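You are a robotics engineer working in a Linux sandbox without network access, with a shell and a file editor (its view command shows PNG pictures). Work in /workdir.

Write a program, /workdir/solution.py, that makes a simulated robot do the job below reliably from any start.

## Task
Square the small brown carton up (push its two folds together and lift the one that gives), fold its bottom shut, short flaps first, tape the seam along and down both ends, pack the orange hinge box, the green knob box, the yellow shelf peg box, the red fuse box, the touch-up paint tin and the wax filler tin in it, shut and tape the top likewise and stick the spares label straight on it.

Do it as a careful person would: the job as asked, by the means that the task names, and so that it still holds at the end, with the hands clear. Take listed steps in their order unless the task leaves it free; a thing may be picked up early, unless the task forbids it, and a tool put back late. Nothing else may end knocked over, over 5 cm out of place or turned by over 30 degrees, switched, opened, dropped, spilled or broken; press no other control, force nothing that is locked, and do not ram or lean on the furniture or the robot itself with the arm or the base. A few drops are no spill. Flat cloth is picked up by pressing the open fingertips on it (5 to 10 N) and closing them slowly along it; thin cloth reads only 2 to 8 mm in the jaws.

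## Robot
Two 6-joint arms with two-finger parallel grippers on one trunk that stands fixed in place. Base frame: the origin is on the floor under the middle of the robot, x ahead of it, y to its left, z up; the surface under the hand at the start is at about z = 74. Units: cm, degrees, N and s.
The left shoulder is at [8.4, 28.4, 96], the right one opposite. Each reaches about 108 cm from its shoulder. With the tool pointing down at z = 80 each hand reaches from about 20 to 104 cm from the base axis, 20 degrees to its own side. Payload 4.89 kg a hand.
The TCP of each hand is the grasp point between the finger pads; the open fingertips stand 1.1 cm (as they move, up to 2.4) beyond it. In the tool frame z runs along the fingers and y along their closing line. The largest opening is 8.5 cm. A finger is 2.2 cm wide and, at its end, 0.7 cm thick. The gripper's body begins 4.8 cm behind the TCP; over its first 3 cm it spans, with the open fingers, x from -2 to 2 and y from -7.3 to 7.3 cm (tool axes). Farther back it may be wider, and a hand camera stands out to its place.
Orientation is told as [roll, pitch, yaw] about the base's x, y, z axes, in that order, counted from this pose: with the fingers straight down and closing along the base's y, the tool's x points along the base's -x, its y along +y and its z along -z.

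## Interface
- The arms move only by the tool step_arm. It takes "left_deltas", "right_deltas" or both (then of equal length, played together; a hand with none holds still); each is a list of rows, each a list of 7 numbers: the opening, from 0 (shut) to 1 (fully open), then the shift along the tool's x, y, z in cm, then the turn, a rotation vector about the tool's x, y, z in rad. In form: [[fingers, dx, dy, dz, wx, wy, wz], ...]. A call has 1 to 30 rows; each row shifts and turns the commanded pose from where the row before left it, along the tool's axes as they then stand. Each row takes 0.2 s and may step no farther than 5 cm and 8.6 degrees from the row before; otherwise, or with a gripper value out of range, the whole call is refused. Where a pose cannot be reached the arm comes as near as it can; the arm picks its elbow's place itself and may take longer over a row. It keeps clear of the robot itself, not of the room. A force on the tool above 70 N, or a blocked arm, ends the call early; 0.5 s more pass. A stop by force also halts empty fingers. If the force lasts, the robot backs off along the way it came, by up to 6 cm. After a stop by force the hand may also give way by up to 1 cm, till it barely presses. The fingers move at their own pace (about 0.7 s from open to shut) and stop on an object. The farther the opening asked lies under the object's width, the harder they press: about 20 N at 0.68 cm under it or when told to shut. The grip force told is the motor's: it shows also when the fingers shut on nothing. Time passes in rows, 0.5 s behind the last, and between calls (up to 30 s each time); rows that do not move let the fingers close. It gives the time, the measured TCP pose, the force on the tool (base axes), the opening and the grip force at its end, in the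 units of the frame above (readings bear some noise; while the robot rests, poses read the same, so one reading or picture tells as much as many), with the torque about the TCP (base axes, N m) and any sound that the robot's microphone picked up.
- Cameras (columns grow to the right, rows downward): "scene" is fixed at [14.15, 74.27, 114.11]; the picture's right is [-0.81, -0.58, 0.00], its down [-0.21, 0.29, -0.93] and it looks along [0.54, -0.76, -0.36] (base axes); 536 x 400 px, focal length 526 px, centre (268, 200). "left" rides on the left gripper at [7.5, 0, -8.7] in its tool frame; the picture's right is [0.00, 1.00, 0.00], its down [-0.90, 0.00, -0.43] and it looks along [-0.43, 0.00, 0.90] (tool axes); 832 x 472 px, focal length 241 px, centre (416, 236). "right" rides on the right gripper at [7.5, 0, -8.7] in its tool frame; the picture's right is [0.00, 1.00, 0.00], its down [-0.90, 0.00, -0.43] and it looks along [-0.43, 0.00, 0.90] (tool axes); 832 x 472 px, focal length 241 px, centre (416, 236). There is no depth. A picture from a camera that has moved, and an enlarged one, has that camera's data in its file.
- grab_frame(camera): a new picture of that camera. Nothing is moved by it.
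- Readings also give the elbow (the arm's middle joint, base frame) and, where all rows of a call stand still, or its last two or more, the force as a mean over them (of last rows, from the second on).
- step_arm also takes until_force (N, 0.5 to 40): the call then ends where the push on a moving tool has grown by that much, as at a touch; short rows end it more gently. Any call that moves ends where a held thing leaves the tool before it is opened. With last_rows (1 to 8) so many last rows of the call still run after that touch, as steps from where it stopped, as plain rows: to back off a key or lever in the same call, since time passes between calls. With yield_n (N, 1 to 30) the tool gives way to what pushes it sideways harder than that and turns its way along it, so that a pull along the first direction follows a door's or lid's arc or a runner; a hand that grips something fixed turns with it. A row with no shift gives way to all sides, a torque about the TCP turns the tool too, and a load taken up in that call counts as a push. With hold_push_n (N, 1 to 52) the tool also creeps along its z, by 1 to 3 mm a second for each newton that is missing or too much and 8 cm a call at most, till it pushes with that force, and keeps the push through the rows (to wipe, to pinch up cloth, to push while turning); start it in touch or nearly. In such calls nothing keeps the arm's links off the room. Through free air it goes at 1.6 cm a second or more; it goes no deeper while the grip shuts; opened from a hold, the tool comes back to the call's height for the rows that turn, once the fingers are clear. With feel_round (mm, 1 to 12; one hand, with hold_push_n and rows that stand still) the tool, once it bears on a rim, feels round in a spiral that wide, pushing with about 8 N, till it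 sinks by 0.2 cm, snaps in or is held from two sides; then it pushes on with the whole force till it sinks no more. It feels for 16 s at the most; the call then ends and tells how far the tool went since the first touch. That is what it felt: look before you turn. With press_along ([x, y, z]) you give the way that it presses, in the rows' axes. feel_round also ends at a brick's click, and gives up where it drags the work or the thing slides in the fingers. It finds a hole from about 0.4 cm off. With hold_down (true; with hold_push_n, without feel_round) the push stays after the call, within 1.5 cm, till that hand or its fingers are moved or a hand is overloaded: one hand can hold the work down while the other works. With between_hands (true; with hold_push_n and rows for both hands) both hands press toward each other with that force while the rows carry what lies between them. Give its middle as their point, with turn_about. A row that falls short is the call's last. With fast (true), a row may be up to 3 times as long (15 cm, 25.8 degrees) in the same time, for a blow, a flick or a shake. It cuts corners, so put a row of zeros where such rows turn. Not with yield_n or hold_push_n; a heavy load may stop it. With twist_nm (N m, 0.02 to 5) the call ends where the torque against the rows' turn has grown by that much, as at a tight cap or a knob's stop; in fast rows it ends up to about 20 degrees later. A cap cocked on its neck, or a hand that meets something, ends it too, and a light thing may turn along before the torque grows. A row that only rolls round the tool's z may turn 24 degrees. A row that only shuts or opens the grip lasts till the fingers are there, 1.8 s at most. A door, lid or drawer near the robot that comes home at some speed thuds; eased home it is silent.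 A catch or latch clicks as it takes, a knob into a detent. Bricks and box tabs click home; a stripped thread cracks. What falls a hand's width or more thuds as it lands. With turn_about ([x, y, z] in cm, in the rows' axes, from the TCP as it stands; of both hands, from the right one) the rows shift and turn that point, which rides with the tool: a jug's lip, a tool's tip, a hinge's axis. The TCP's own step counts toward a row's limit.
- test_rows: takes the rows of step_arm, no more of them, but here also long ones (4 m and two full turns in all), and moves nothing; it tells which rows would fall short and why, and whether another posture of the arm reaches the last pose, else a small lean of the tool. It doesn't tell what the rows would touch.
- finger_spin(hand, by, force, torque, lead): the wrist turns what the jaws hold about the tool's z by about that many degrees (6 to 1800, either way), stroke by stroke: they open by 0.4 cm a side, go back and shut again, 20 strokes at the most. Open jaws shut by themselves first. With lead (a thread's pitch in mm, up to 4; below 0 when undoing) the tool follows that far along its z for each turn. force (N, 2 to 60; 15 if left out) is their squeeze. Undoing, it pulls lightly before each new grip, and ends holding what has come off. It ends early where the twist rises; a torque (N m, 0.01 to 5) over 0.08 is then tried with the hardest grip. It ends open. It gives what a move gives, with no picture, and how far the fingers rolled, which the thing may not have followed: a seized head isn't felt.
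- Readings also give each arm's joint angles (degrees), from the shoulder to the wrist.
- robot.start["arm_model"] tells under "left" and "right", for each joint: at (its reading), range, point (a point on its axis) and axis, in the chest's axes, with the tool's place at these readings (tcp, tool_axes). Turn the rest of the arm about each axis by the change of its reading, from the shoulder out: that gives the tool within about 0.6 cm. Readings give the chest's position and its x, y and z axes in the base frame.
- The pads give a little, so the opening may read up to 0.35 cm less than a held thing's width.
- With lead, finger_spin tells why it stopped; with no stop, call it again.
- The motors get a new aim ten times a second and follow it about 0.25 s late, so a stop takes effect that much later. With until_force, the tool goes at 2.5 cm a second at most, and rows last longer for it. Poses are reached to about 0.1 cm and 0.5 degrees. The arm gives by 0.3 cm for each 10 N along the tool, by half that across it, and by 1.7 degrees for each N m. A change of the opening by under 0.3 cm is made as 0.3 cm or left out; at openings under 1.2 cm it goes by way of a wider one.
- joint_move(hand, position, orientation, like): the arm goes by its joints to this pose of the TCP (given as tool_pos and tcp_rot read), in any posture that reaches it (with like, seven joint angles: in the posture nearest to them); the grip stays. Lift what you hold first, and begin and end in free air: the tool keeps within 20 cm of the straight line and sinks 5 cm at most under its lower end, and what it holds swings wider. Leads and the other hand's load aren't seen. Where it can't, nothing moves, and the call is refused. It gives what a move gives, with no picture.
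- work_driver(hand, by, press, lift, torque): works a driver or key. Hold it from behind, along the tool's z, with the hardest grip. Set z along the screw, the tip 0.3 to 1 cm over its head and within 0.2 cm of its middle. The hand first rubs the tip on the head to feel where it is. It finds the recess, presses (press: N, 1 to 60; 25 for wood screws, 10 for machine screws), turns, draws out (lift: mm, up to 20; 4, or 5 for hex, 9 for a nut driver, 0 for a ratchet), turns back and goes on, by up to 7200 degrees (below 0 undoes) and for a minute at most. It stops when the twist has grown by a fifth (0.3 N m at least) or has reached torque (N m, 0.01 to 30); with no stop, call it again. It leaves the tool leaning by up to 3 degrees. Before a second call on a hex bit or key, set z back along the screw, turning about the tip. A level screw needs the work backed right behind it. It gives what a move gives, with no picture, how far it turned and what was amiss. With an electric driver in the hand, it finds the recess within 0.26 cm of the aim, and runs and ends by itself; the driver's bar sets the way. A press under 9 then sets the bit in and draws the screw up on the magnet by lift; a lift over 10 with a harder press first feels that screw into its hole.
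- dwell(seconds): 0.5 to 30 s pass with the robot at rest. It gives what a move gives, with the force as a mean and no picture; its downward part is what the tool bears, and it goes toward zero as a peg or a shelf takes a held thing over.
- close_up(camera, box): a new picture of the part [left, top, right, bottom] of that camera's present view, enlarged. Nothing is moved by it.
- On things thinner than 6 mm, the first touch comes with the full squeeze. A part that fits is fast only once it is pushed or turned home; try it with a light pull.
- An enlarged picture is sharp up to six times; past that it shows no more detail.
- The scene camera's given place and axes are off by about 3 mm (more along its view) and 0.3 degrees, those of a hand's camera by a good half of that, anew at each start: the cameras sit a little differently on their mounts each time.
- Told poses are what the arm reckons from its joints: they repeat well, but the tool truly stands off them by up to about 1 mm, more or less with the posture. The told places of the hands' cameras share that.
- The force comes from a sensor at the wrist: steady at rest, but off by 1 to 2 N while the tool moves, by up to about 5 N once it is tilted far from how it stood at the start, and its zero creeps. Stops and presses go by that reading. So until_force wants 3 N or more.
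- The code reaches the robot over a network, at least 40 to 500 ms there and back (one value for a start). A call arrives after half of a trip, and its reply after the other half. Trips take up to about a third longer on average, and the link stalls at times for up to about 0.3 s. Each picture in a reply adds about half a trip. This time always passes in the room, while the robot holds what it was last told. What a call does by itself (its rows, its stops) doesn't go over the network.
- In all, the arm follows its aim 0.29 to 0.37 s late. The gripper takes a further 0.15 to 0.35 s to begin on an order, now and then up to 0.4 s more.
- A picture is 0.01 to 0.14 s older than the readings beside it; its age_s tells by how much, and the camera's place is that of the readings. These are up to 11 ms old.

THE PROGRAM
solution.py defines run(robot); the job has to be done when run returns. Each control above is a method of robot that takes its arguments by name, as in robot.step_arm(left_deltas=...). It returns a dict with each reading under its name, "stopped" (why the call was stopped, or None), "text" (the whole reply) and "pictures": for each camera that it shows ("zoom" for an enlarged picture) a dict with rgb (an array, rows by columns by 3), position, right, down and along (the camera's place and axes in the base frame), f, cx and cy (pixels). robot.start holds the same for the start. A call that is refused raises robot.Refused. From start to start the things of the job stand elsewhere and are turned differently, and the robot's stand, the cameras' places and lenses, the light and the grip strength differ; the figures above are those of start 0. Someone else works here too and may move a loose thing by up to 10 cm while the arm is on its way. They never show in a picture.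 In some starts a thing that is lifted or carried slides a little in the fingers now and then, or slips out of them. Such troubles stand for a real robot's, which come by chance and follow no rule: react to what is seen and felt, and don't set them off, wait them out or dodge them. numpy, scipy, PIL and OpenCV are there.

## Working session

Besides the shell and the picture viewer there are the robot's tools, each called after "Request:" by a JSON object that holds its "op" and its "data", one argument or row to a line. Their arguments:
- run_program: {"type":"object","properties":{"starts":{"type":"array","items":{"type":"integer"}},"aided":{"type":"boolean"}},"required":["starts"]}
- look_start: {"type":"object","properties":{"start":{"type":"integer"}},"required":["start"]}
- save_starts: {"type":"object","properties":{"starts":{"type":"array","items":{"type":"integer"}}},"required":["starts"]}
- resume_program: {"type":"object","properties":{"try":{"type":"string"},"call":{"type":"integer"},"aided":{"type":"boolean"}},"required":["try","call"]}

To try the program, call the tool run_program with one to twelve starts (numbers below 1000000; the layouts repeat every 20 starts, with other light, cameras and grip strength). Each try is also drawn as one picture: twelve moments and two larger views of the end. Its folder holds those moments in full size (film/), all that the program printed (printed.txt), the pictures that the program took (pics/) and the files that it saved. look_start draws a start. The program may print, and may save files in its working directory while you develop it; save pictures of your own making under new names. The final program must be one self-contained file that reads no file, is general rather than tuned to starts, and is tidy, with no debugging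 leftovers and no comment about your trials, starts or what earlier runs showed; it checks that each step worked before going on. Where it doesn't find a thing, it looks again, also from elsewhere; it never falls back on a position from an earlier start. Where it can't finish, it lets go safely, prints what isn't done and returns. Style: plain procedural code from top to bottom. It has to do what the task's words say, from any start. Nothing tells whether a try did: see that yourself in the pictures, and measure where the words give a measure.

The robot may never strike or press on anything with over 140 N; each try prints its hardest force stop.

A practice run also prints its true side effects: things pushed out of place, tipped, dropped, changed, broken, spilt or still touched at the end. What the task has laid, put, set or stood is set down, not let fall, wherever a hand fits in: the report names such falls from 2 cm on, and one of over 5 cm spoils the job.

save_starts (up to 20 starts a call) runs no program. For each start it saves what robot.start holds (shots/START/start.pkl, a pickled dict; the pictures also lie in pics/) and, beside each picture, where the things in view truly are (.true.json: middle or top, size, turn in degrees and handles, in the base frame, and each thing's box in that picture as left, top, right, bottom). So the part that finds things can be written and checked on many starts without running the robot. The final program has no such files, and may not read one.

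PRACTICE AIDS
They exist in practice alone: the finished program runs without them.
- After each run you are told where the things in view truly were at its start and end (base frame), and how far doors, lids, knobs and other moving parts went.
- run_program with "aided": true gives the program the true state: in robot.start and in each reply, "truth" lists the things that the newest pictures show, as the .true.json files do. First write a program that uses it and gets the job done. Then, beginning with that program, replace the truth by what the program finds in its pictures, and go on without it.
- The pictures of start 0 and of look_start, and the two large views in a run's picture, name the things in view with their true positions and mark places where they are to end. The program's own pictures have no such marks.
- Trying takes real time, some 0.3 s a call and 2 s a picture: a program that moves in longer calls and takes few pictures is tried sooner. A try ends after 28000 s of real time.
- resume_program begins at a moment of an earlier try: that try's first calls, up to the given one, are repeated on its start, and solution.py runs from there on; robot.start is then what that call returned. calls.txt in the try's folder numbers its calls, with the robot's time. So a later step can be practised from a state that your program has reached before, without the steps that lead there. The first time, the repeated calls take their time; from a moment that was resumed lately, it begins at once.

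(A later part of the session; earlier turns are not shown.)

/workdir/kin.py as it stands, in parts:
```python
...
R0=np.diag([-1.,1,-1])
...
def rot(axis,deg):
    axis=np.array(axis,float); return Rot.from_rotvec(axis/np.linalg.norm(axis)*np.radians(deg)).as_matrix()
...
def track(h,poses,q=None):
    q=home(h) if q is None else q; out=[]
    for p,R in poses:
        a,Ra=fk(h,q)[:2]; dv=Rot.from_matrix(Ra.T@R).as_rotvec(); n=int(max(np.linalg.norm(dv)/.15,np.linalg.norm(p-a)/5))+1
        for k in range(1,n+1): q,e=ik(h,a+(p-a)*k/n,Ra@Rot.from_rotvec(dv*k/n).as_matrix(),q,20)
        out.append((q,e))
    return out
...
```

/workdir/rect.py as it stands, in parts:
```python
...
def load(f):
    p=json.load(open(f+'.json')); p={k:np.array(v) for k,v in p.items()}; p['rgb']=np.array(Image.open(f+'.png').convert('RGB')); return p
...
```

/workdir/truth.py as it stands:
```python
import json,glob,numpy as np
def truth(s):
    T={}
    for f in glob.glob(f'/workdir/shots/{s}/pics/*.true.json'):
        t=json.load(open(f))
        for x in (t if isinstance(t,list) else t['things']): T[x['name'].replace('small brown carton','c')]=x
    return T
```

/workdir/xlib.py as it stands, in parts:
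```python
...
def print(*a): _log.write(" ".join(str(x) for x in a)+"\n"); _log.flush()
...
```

View /workdir/v/a.png

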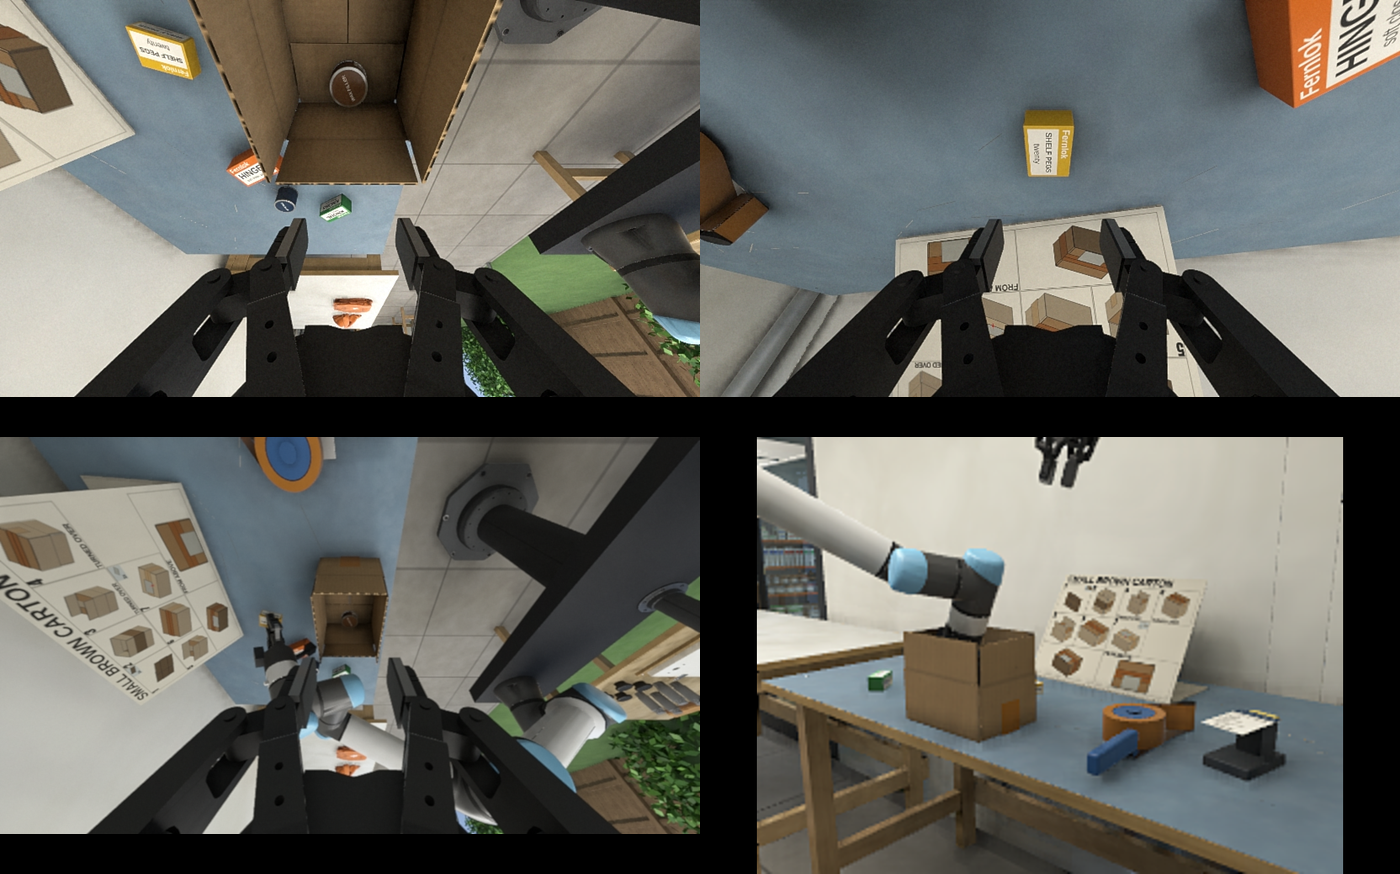

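```bash
cd /workdir && cat kin.py col.py; python3 - <<'E'
import pickle,numpy as np
s=pickle.load(open('/workdir/shots/0/start.pkl','rb'))
m=s['arm_model']['left']
print(m if not isinstance(m,dict) else {k:v for k,v in m.items()})
E
```

```text
import numpy as np,pickle
from scipy.spatial.transform import Rotation as Rot
np.set_printoptions(precision=1,suppress=True,linewidth=200)
D=pickle.load(open('/workdir/shots/0/start.pkl','rb')); M=D['arm_model']; CH=np.array([0,0,96.])
J=[0,1,3,4,5,6]
R0=np.diag([-1.,1,-1])
def ori(*r): return Rot.from_euler('xyz',r,degrees=True).as_matrix()@R0
def rot(axis,deg):
    axis=np.array(axis,float); return Rot.from_rotvec(axis/np.linalg.norm(axis)*np.radians(deg)).as_matrix()
X,Y,Z=np.eye(3); A=lambda *a: np.array(a,float)
def unit(v): return np.array(v,float)/np.linalg.norm(v)
def axes(z,y):
    z=unit(z); y=unit(np.array(y,float)-z*(z@np.array(y,float))); return np.column_stack([np.cross(y,z),y,z])
def rod(a,t):
    K=np.array([[0,-a[2],a[1]],[a[2],0,-a[0]],[-a[1],a[0],0]]); return np.eye(3)+np.sin(t)*K+(1-np.cos(t))*K@K
def fk(h,q):
    m=M[h]; R=np.eye(3); t=CH.copy(); P=[];Ax=[]
    for k,j in enumerate(J):
        a=unit(m['axis'][j]); p=np.array(m['point'][j]); P.append(R@p+t); Ax.append(R@a)
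        r=rod(a,np.radians(q[k]-m['at'][j])); t=R@(p-r@p)+t; R=R@r
    return R@np.array(m['tcp'])+t,R@np.array(m['tool_axes']).T,np.array(P),np.array(Ax)
def home(h): return np.array([M[h]['at'][j] for j in J])
LIM=np.array([M['left']['range'][j] for j in J])
def ik(h,p,R,q=None,it=60):
    q=home(h) if q is None else np.array(q,float)
    for i in range(it):
        a,Ra,P,Ax=fk(h,q); e=np.r_[p-a,20*Rot.from_matrix(R@Ra.T).as_rotvec()]
        if np.linalg.norm(e)<.01: break
        Jm=np.vstack([np.cross(Ax,a-P).T,20*Ax.T]); d=Jm.T@np.linalg.solve(Jm@Jm.T+.5*np.eye(6),e)
        d*=min(1,.3/np.abs(d).max()); q=q+np.degrees(d)
    return q,np.linalg.norm(e)
def track(h,poses,q=None):
    q=home(h) if q is None else q; out=[]
    for p,R in poses:
        a,Ra=fk(h,q)[:2]; dv=Rot.from_matrix(Ra.T@R).as_rotvec(); n=int(max(np.linalg.norm(dv)/.15,np.linalg.norm(p-a)/5))+1
        for k in range(1,n+1): q,e=ik(h,a+(p-a)*k/n,Ra@Rot.from_rotvec(dv*k/n).as_matrix(),q,20)
        out.append((q,e))
    return out
def show(h,poses,q=None):
    for (p,R),(q,e) in zip(poses,track(h,poses,q)):
        P=fk(h,q)[2]
        print(p,'q',q,'ERR' if e>.1 else '','LIM' if ((q<LIM[:,0])|(q>LIM[:,1])).any() else '','elb',P[2],'w1',P[3],'w2',P[4])
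    return q
from kin import *
def seg(a,b,r,tag,n=None):
    n=n or max(2,int(np.linalg.norm(b-a)/(r*.7))+1); return [(a+(b-a)*k,r,tag) for k in np.linspace(0,1,n)]
def hand(o):
    L=[]; k=o/8.5
    for s in(1,-1):
        for x in(-.6,.6): L+=seg(A(x,s*(o/2+.45),1.9-1.2*k**3),A(x,s*(o/2+.6),-2),.5,'finger')
        f=A(0,s*(2.55+o/2),-2.75-1.25*k**3); d=A(0,s*np.interp(k,[0,.6,1],[5.52,6.16,6.21]),np.interp(k,[0,.6,1],[-6.35,-7.7,-8.73]))
        L+=seg(f,d,.75,'link')+seg(d,A(0,s*3,-8.35),.75,'link')
        for x in(-1.3,1.3): L+=seg(A(x,s*(1.3+o/2),-2.7),A(x,s*1.3,-7.7),.7,'inner')
    L+=seg(A(0,0,-11),A(0,0,-14),4.1,'body')+[(A(x,y,-8.2),1.7,'body') for x in(-1.3,1.3) for y in(-2.3,0,2.3)]
    L+=[(A(7.5,0,-8.7),1.9,'cam')]+seg(A(7.5,0,-8.7),A(3.5,0,-13.5),.7,'cam')+[(A(-5,y,z),1.6,'box') for y in(-.6,.6) for z in(-9.3,-11.5)]
    return L
def arm(h,q,o):
    p,R,P,Ax=fk(h,q); W=p-R[:,2]*24.2
    a1=Ax[1]*np.sign(Ax[1]@(P[2]-P[1]-0)) # toward forearm plane
    e0=P[2]-a1*((P[2]-P[1])@a1)
    L=seg(P[1],e0,5.2,'upper')+seg(e0,P[2],5.7,'elbow')+seg(P[2],P[3],3.9,'fore')+seg(P[3],P[4],4.1,'w1')+seg(P[4],W,4.1,'w2')+seg(W,p-R[:,2]*15,4,'w3')
    return L+[(p+R@c,r,t) for c,r,t in hand(o)]
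def gun(c,G):
    P=lambda u,v,w=0:c+G@A(u-23.7,v+3.1,w)
    L=[]
    for w in(-1,1): L+=seg(P(-5,.4,w*.8),P(7,.4,w*.8),1.1,'handle')
    for w in(-1.5,1.5):
        L+=[(P(13+4.2*np.cos(a),3+4.2*np.sin(a),w),1.3,'roll') for a in np.arange(0,6.28,.4)]+[(P(23.7,-3.1,w),1.2,'roller')]+seg(P(22.3,-.5,w),P(17,0,w),.6,'blade')
    return L
def arr(L): return np.array([c for c,r,t in L]),np.array([r for c,r,t in L]),[t for c,r,t in L]
def gap(La,Lb):
    a,ra,ta=arr(La); b,rb,tb=arr(Lb); d=np.linalg.norm(a[:,None]-b[None],axis=2)-ra[:,None]-rb[None]
    i,j=np.unravel_index(d.argmin(),d.shape); return d[i,j],ta[i]+'/'+tb[j]
def boxgap(L,c,R,half,skip=()):
    L=[x for x in L if x[2] not in skip]; a,r,t=arr(L); e=np.abs((a-c)@R)-half
    d=np.linalg.norm(np.maximum(e,0),axis=1)+np.minimum(e.max(1),0)-r; return d.min(),t[d.argmin()]
def table(L,edge,top=74,skip=()): return boxgap(L,A(edge+40,0,top-20),np.eye(3),A(40,100,20),skip)
def reach(h,p,R): return np.linalg.norm(p-R[:,2]*24.2-A(6,42 if h=='left' else -42,96))
{'at': [-9.83, -6.9, 0.0, 107.73, 100.79, 90.03, -9.89], 'range': [[-170.0, 170.0], [-95.0, 112.0], [0.0, 0.0], [2.0, 164.0], [-66.0, 273.0], [-170.0, 170.0], [-175.0, 175.0]], 'point': [[6.0, 42.0, 0.0], [8.36, 28.4, 0.0], [8.36, 28.4, 0.0], [1.09, 40.44, 42.19], [39.03, 47.01, 34.82], [41.2, 34.5, 34.82], [51.04, 36.21, 24.82]], 'axis': [[0.0, 0.0, -1.0], [-0.1707, 0.9853, 0.0], [0.0, 0.0, 0.0], [-0.1707, 0.9853, 0.0], [0.1707, -0.9853, 0.0], [0.9853, 0.1707, -0.0008], [0.0008, -0.0003, 1.0]], 'slides': [False, False, False, False, False, False, False], 'tcp': [51.03, 36.21, 10.61], 'tool_axes': [[-1.0, 0.0011, 0.0008], [0.0011, 1.0, 0.0003], [-0.0008, 0.0003, -1.0]]}
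```

```bash
cd /workdir && cat e13.py e14.py; ls runs | sed -n '33,38p'; for r in 035 036 037; do cat runs/${r}_*/log.txt | cut -c1-200 | head -40; done; python3 - <<'E'
from truth import truth
for s in range(20):
    T=truth(s); l=T.get('spares label'); d=T.get('label dispenser'); print(s,l and (l['centre'],l['yaw']), end='; ')
print(truth(3)['spares label'],truth(3)['label dispenser'])
E
```

```text
def run(robot):
    init(robot)
    E=A(69.3-5.25,-49.5,81.5); p=30
    R=rot(Y,-(90-p))@R0@rot(Z,-90); z=R[:,2]
    tip=lambda q,R=R:(q-R[:,2]*2.35,R)
    go(right=(A(58,-49.5,96),R),rg=.3)
    go(right=tip(E+X*1.8-z*5)); zero('right')
    go(right=tip(E+X*1.8),v=1); rr('in'); T(snapu('a0','right',E+X*3,6),'spares label')
    for g in(.15,0):
        grip('right',g); rr(f'g{g}'); T(snapu(f'a1{g}','right',E+X*3,6),'spares label')
    for k,h in enumerate((1,1,2,4)):
        shift('right',[0,0,h],v=.5); rr(f'up'); T(snapu(f'a2{k}' if k>1 else 'x','right',meas('right')[0]+z*5,7),'spares label')
    snap('a3',at=E+Z*5,half=10)
def run(robot):
    init(robot); S['right_g']=0
    Fe=A(72,-14,75.3); R=S['right'][1]
    def look(n): T(snap(n,at=Fe-X*5+Z*2,half=7),'spares label')
    RL=leanR(unit(A(.3,1,0)),35); tipL=lambda q:(q-RL[:,2]*2.35+Z*.63,RL)
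    go(left=tipL(Fe-X*2+Z*8),lg=0); go(left=tipL(Fe-X*2+Z*1)); zero('left'); zero('right')
    go(left=tipL(Fe-X*2-Z*.3),v=.4); rr('press','left'); look('a0')
    grip('right',.2,2); rr('open')
    for k in range(6):
        go(right=(S['right'][0]-X*.5,R),v=.3); rr('back'); look(f'a{k+1}')
    go(right=(S['right'][0]-X*3+Z*2,R),v=.5); rr('back'); look('a7')
    T(snapu('a8','right',Fe-X*5,6),'spares label')
034_start0
035_start0
036_start0
037_start0
038_start3
041_start17
[in] p 0.01,-0.01,-0.03 dF 0.0,0.5,-0.4 dM -0.04,-0.02,-0.04 w2.52 
     {'name': 'spares label', 'centre': [69.3, -49.5, 81.5], 'yaw': -90.0, 'tilt': 0, 'foot_top_z': [81.4, 81.6]}
[g0.15] p -0.07,-0.01,0.01 dF -2.6,0.3,0.1 dM -0.01,0.04,-0.07 w1.28 
     {'name': 'spares label', 'centre': [69.3, -49.5, 81.7], 'yaw': -90.0, 'tilt': 0, 'foot_top_z': [81.5, 81.8]}
[g0] p -0.01,0.03,0.47 dF -0.1,0.5,10.6 dM -0.01,-0.43,-0.20 w0.28 
     {'name': 'spares label', 'centre': [69.3, -49.5, 82.1], 'yaw': -90.0, 'tilt': 0, 'foot_top_z': [81.5, 82.8]}
[up] p -0.05,0.05,-0.05 dF 0.5,-0.1,-0.6 dM 0.02,-0.03,0.00 w0.04 
     {'name': 'spares label', 'centre': [69.2, -49.5, 82.4], 'yaw': -90.0, 'tilt': 1, 'foot_top_z': [81.5, 83.4]}
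[up] p 0.01,0.01,0.01 dF 0.2,0.8,-0.4 dM -0.05,-0.03,-0.11 w0.04 
     {'name': 'spares label', 'centre': [69.2, -49.5, 83.0], 'yaw': -90.0, 'tilt': 15, 'foot_top_z': [81.5, 84.4]}
[up] p 0.02,0.00,-0.03 dF 0.0,0.1,-0.9 dM -0.01,-0.10,-0.05 w0.04 
     {'name': 'spares label', 'centre': [68.9, -49.5, 83.9], 'yaw': -90.0, 'tilt': 28, 'foot_top_z': [81.5, 86.4]}
[up] p 0.04,0.01,-0.06 dF 0.2,0.1,-0.4 dM -0.01,-0.04,-0.02 w0.04 
     {'name': 'spares label', 'centre': [68.4, -49.5, 87.2], 'yaw': -90.0, 'tilt': 40, 'foot_top_z': [83.9, 90.4]}
     {'name': 'spares label', 'centre': [68.8, -14.1, 80.4], 'yaw': -90.0, 'tilt': 56, 'foot_top_z': [76.1, 84.7]}
[30] p -0.12,-0.08,-0.05 dF 0.3,0.2,-0.2 dM -0.02,-0.01,-0.03 w0.04 
     {'name': 'spares label', 'centre': [67.6, -14.1, 78.2], 'yaw': -90.0, 'tilt': 33, 'foot_top_z': [75.2, 81.1]}
[8] p -0.06,-0.09,0.04 dF 0.1,-0.3,-0.3 dM 0.00,0.00,0.01 w0.04 
     {'name': 'spares label', 'centre': [66.9, -14.1, 76.6], 'yaw': -90.0, 'tilt': 0, 'foot_top_z': [75.2, 77.9]}
[open] p -0.10,0.01,0.05 dF 0.0,0.0,-0.1 dM 0.01,-0.01,-0.01 w1.68 
     {'name': 'spares label', 'centre': [66.5, -14.0, 76.3], 'yaw': -90.0, 'tilt': 0, 'foot_top_z': [75.2, 77.3]}
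[back] p -0.06,0.00,-0.00 dF -0.1,-0.3,-0.3 dM 0.02,-0.04,0.01 w1.68 
     {'name': 'spares label', 'centre': [65.0, -14.4, 76.4], 'yaw': -94.0, 'tilt': 0, 'foot_top_z': [75.2, 77.6]}
[back] p -0.09,-0.02,0.05 dF 0.4,-0.1,-1.2 dM 0.03,0.02,-0.01 w1.72 
     {'name': 'spares label', 'centre': [61.9, -15.0, 78.2], 'yaw': -102.0, 'tilt': 3, 'foot_top_z': [76.7, 79.8]}
     {'name': 'spares label', 'centre': [61.9, -15.0, 78.2], 'yaw': -102.0, 'tilt': 3, 'foot_top_z': [76.7, 79.8]}
[press] p -0.07,0.02,0.21 dF -1.2,-0.1,4.5 dM -0.04,0.08,-0.05 w0.0 
     {'name': 'spares label', 'centre': [66.9, -14.0, 76.5], 'yaw': -90.0, 'tilt': 2, 'foot_top_z': [75.1, 77.9]}
[open] p -0.01,0.02,0.03 dF 0.2,0.5,-0.7 dM -0.03,-0.05,-0.03 w1.68 
[back] p -0.05,0.04,-0.03 dF 0.3,0.2,-0.6 dM -0.01,-0.03,0.00 w1.68 
     {'name': 'spares label', 'centre': [66.4, -14.1, 76.1], 'yaw': -91.0, 'tilt': 12, 'foot_top_z': [75.0, 77.2]}
[back] p -0.11,0.05,-0.02 dF 0.5,-0.1,-0.6 dM 0.04,0.03,0.02 w1.68 
     {'name': 'spares label', 'centre': [66.3, -14.1, 75.8], 'yaw': -91.0, 'tilt': 8, 'foot_top_z': [75.0, 76.7]}
[back] p -0.12,0.05,-0.01 dF 0.3,0.1,-0.8 dM 0.02,-0.05,0.02 w1.68 
     {'name': 'spares label', 'centre': [66.3, -14.1, 75.6], 'yaw': -91.0, 'tilt': 5, 'foot_top_z': [75.0, 76.3]}
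[back] p -0.10,-0.04,-0.01 dF 0.4,0.4,-0.9 dM -0.01,-0.02,-0.02 w1.68 
     {'name': 'spares label', 'centre': [66.2, -14.0, 75.2], 'yaw': -91.0, 'tilt': 2, 'foot_top_z': [75.0, 75.5]}
[back] p -0.02,0.01,0.03 dF 0.6,0.4,-0.7 dM -0.01,0.00,-0.02 w1.68 
     {'name': 'spares label', 'centre': [66.2, -14.0, 75.3], 'yaw': -91.0, 'tilt': 2, 'foot_top_z': [75.0, 75.5]}
[back] p -0.07,0.02,0.05 dF 0.4,0.1,-1.2 dM 0.02,-0.07,0.01 w1.68 
     {'name': 'spares label', 'centre': [66.2, -14.0, 75.3], 'yaw': -91.0, 'tilt': 2, 'foot_top_z': [75.0, 75.6]}
[back] p -0.16,0.02,0.01 dF 0.3,0.4,-0.9 dM -0.02,-0.05,-0.02 w1.68 
     {'name': 'spares label', 'centre': [66.2, -14.0, 75.3], 'yaw': -91.0, 'tilt': 2, 'foot_top_z': [75.0, 75.6]}
     {'name': 'spares label', 'centre': [66.2, -14.0, 75.3], 'yaw': -91.0, 'tilt': 2, 'foot_top_z': [75.0, 75.6]}
0 ([69.3, -49.5, 81.5], -90.0); 1 ([79.2, -49.5, 81.5], -90.0); 2 ([83.0, -45.9, 81.5], -104.0); 3 ([89.5, -52.2, 81.5], -51.0); 4 ([74.3, -39.5, 81.5], -90.0); 5 ([73.1, -43.2, 81.5], -95.0); 6 ([61.5, -30.6, 81.5], -129.0); 7 ([66.3, -49.1, 81.5], -101.0); 8 ([72.8, -48.5, 81.5], -118.0); 9 ([74.2, -39.5, 81.5], -90.0); 10 ([79.8, -38.1, 81.5], -85.0); 11 ([93.6, -47.8, 81.5], -75.0); 12 ([81.1, -45.9, 81.5], -69.0); 13 ([94.5, -33.6, 81.5], -100.0); 14 ([66.3, -30.7, 81.5], -103.0); 15 ([76.8, -34.4, 81.5], -76.0); 16 ([75.5, -29.0, 81.5], -118.0); 17 ([74.6, -36.1, 81.5], -83.0); 18 ([74.1, -30.7, 81.5], -111.0); 19 ([82.4, -34.4, 81.5], -111.0); {'name': 'spares label', 'centre': [89.5, -52.2, 81.5], 'size': [7.0, 10.5, 0.0], 'yaw': -51.0, 'tilt': 0, 'foot_top_z': [81.4, 81.6]} {'name': 'label dispenser', 'centre': [90.6, -51.3, 77.7], 'size': [8.0, 10.5, 7.5], 'yaw': -51.0, 'tilt': 0, 'foot_top_z': [74.0, 81.5]}
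```

```bash
cd /workdir && ls v | head -30; grep -l -i "goal" shots/*/pics/*.true.json | head -3; python3 - <<'E'
from truth import truth
T=truth(0); print([k for k in T]); 
from kin import *
for lab,hd in (((61.5,-30.6),-39),((89.5,-52.2),39),((94.5,-33.6),-10),((69.3,-49.5),0),((66.3,-49.1),-11)):
  for roll in (-90,90):
    R=lambda h,p:rot(Z,h)@rot(Y,-(90-p))@R0@rot(Z,roll)
    E=A(*lab,81.5)-rot(Z,hd)@X*6
    poses=[(E+Z*15,rot(Z,hd)@R0),(E+Z*15,R(hd,60)),(E,R(hd,30)),(E+Z*20,R(hd,48)),(A(60,-6,98),R(90,48)),(A(60,-3,87),R(90,48))]
    o=track('right',poses); print(lab,roll,[(tuple(int(x) for x in q[2:]),round(e,1)) if e>.1 else tuple(int(x) for x in q[2:]) for q,e in o[2::1]])
E
```

```text
a.png
b.png
scenes0.png
scenes1.png
['c', 'orange hinge box', 'c inside', 'green knob box', 'yellow shelf peg box', 'red fuse box', 'touch-up paint tin', 'wax filler tin', 'spares label', 'c back bottom flap', 'c right bottom flap', 'c back wall', 'blue tape gun', 'c back top flap', 'c front bottom flap', 'c left bottom flap']
(61.5, -30.6) -90 [(127, 212, 139, -48), (121, 153, 123, -42), (105, 129, 48, -171), (108, 147, 48, -167)]
(61.5, -30.6) 90 [(127, 212, 139, 132), (121, 153, 123, 137), (105, 129, 48, 8), (108, 147, 48, 12)]
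(89.5, -52.2) -90 [(89, 169, 33, -149), (78, 129, 51, -153), (105, 129, 48, -171), (108, 147, 48, -167)]
(89.5, -52.2) 90 [(89, 169, 33, 30), (78, 129, 51, 26), (105, 129, 48, 8), (108, 147, 48, 12)]
(94.5, -33.6) -90 [(89, 207, 98, -85), (82, 159, 96, -83), (105, 129, 48, -171), (108, 147, 48, -167)]
(94.5, -33.6) 90 [(89, 207, 98, 94), (82, 159, 96, 96), (105, 129, 48, 8), (108, 147, 48, 12)]
(69.3, -49.5) -90 [(135, 239, 61, -107), (127, 168, 71, -112), (105, 129, 48, -171), (108, 147, 48, -167)]
(69.3, -49.5) 90 [(135, 239, 62, 72), (127, 168, 71, 67), (105, 129, 48, 8), (108, 147, 48, 12)]
(66.3, -49.1) -90 [(139, 248, 76, -97), (132, 171, 80, -100), (105, 129, 48, -171), (108, 147, 48, -167)]
(66.3, -49.1) 90 [(139, 248, 76, 82), (132, 171, 80, 79), (105, 129, 48, 8), (108, 147, 48, 12)]
```

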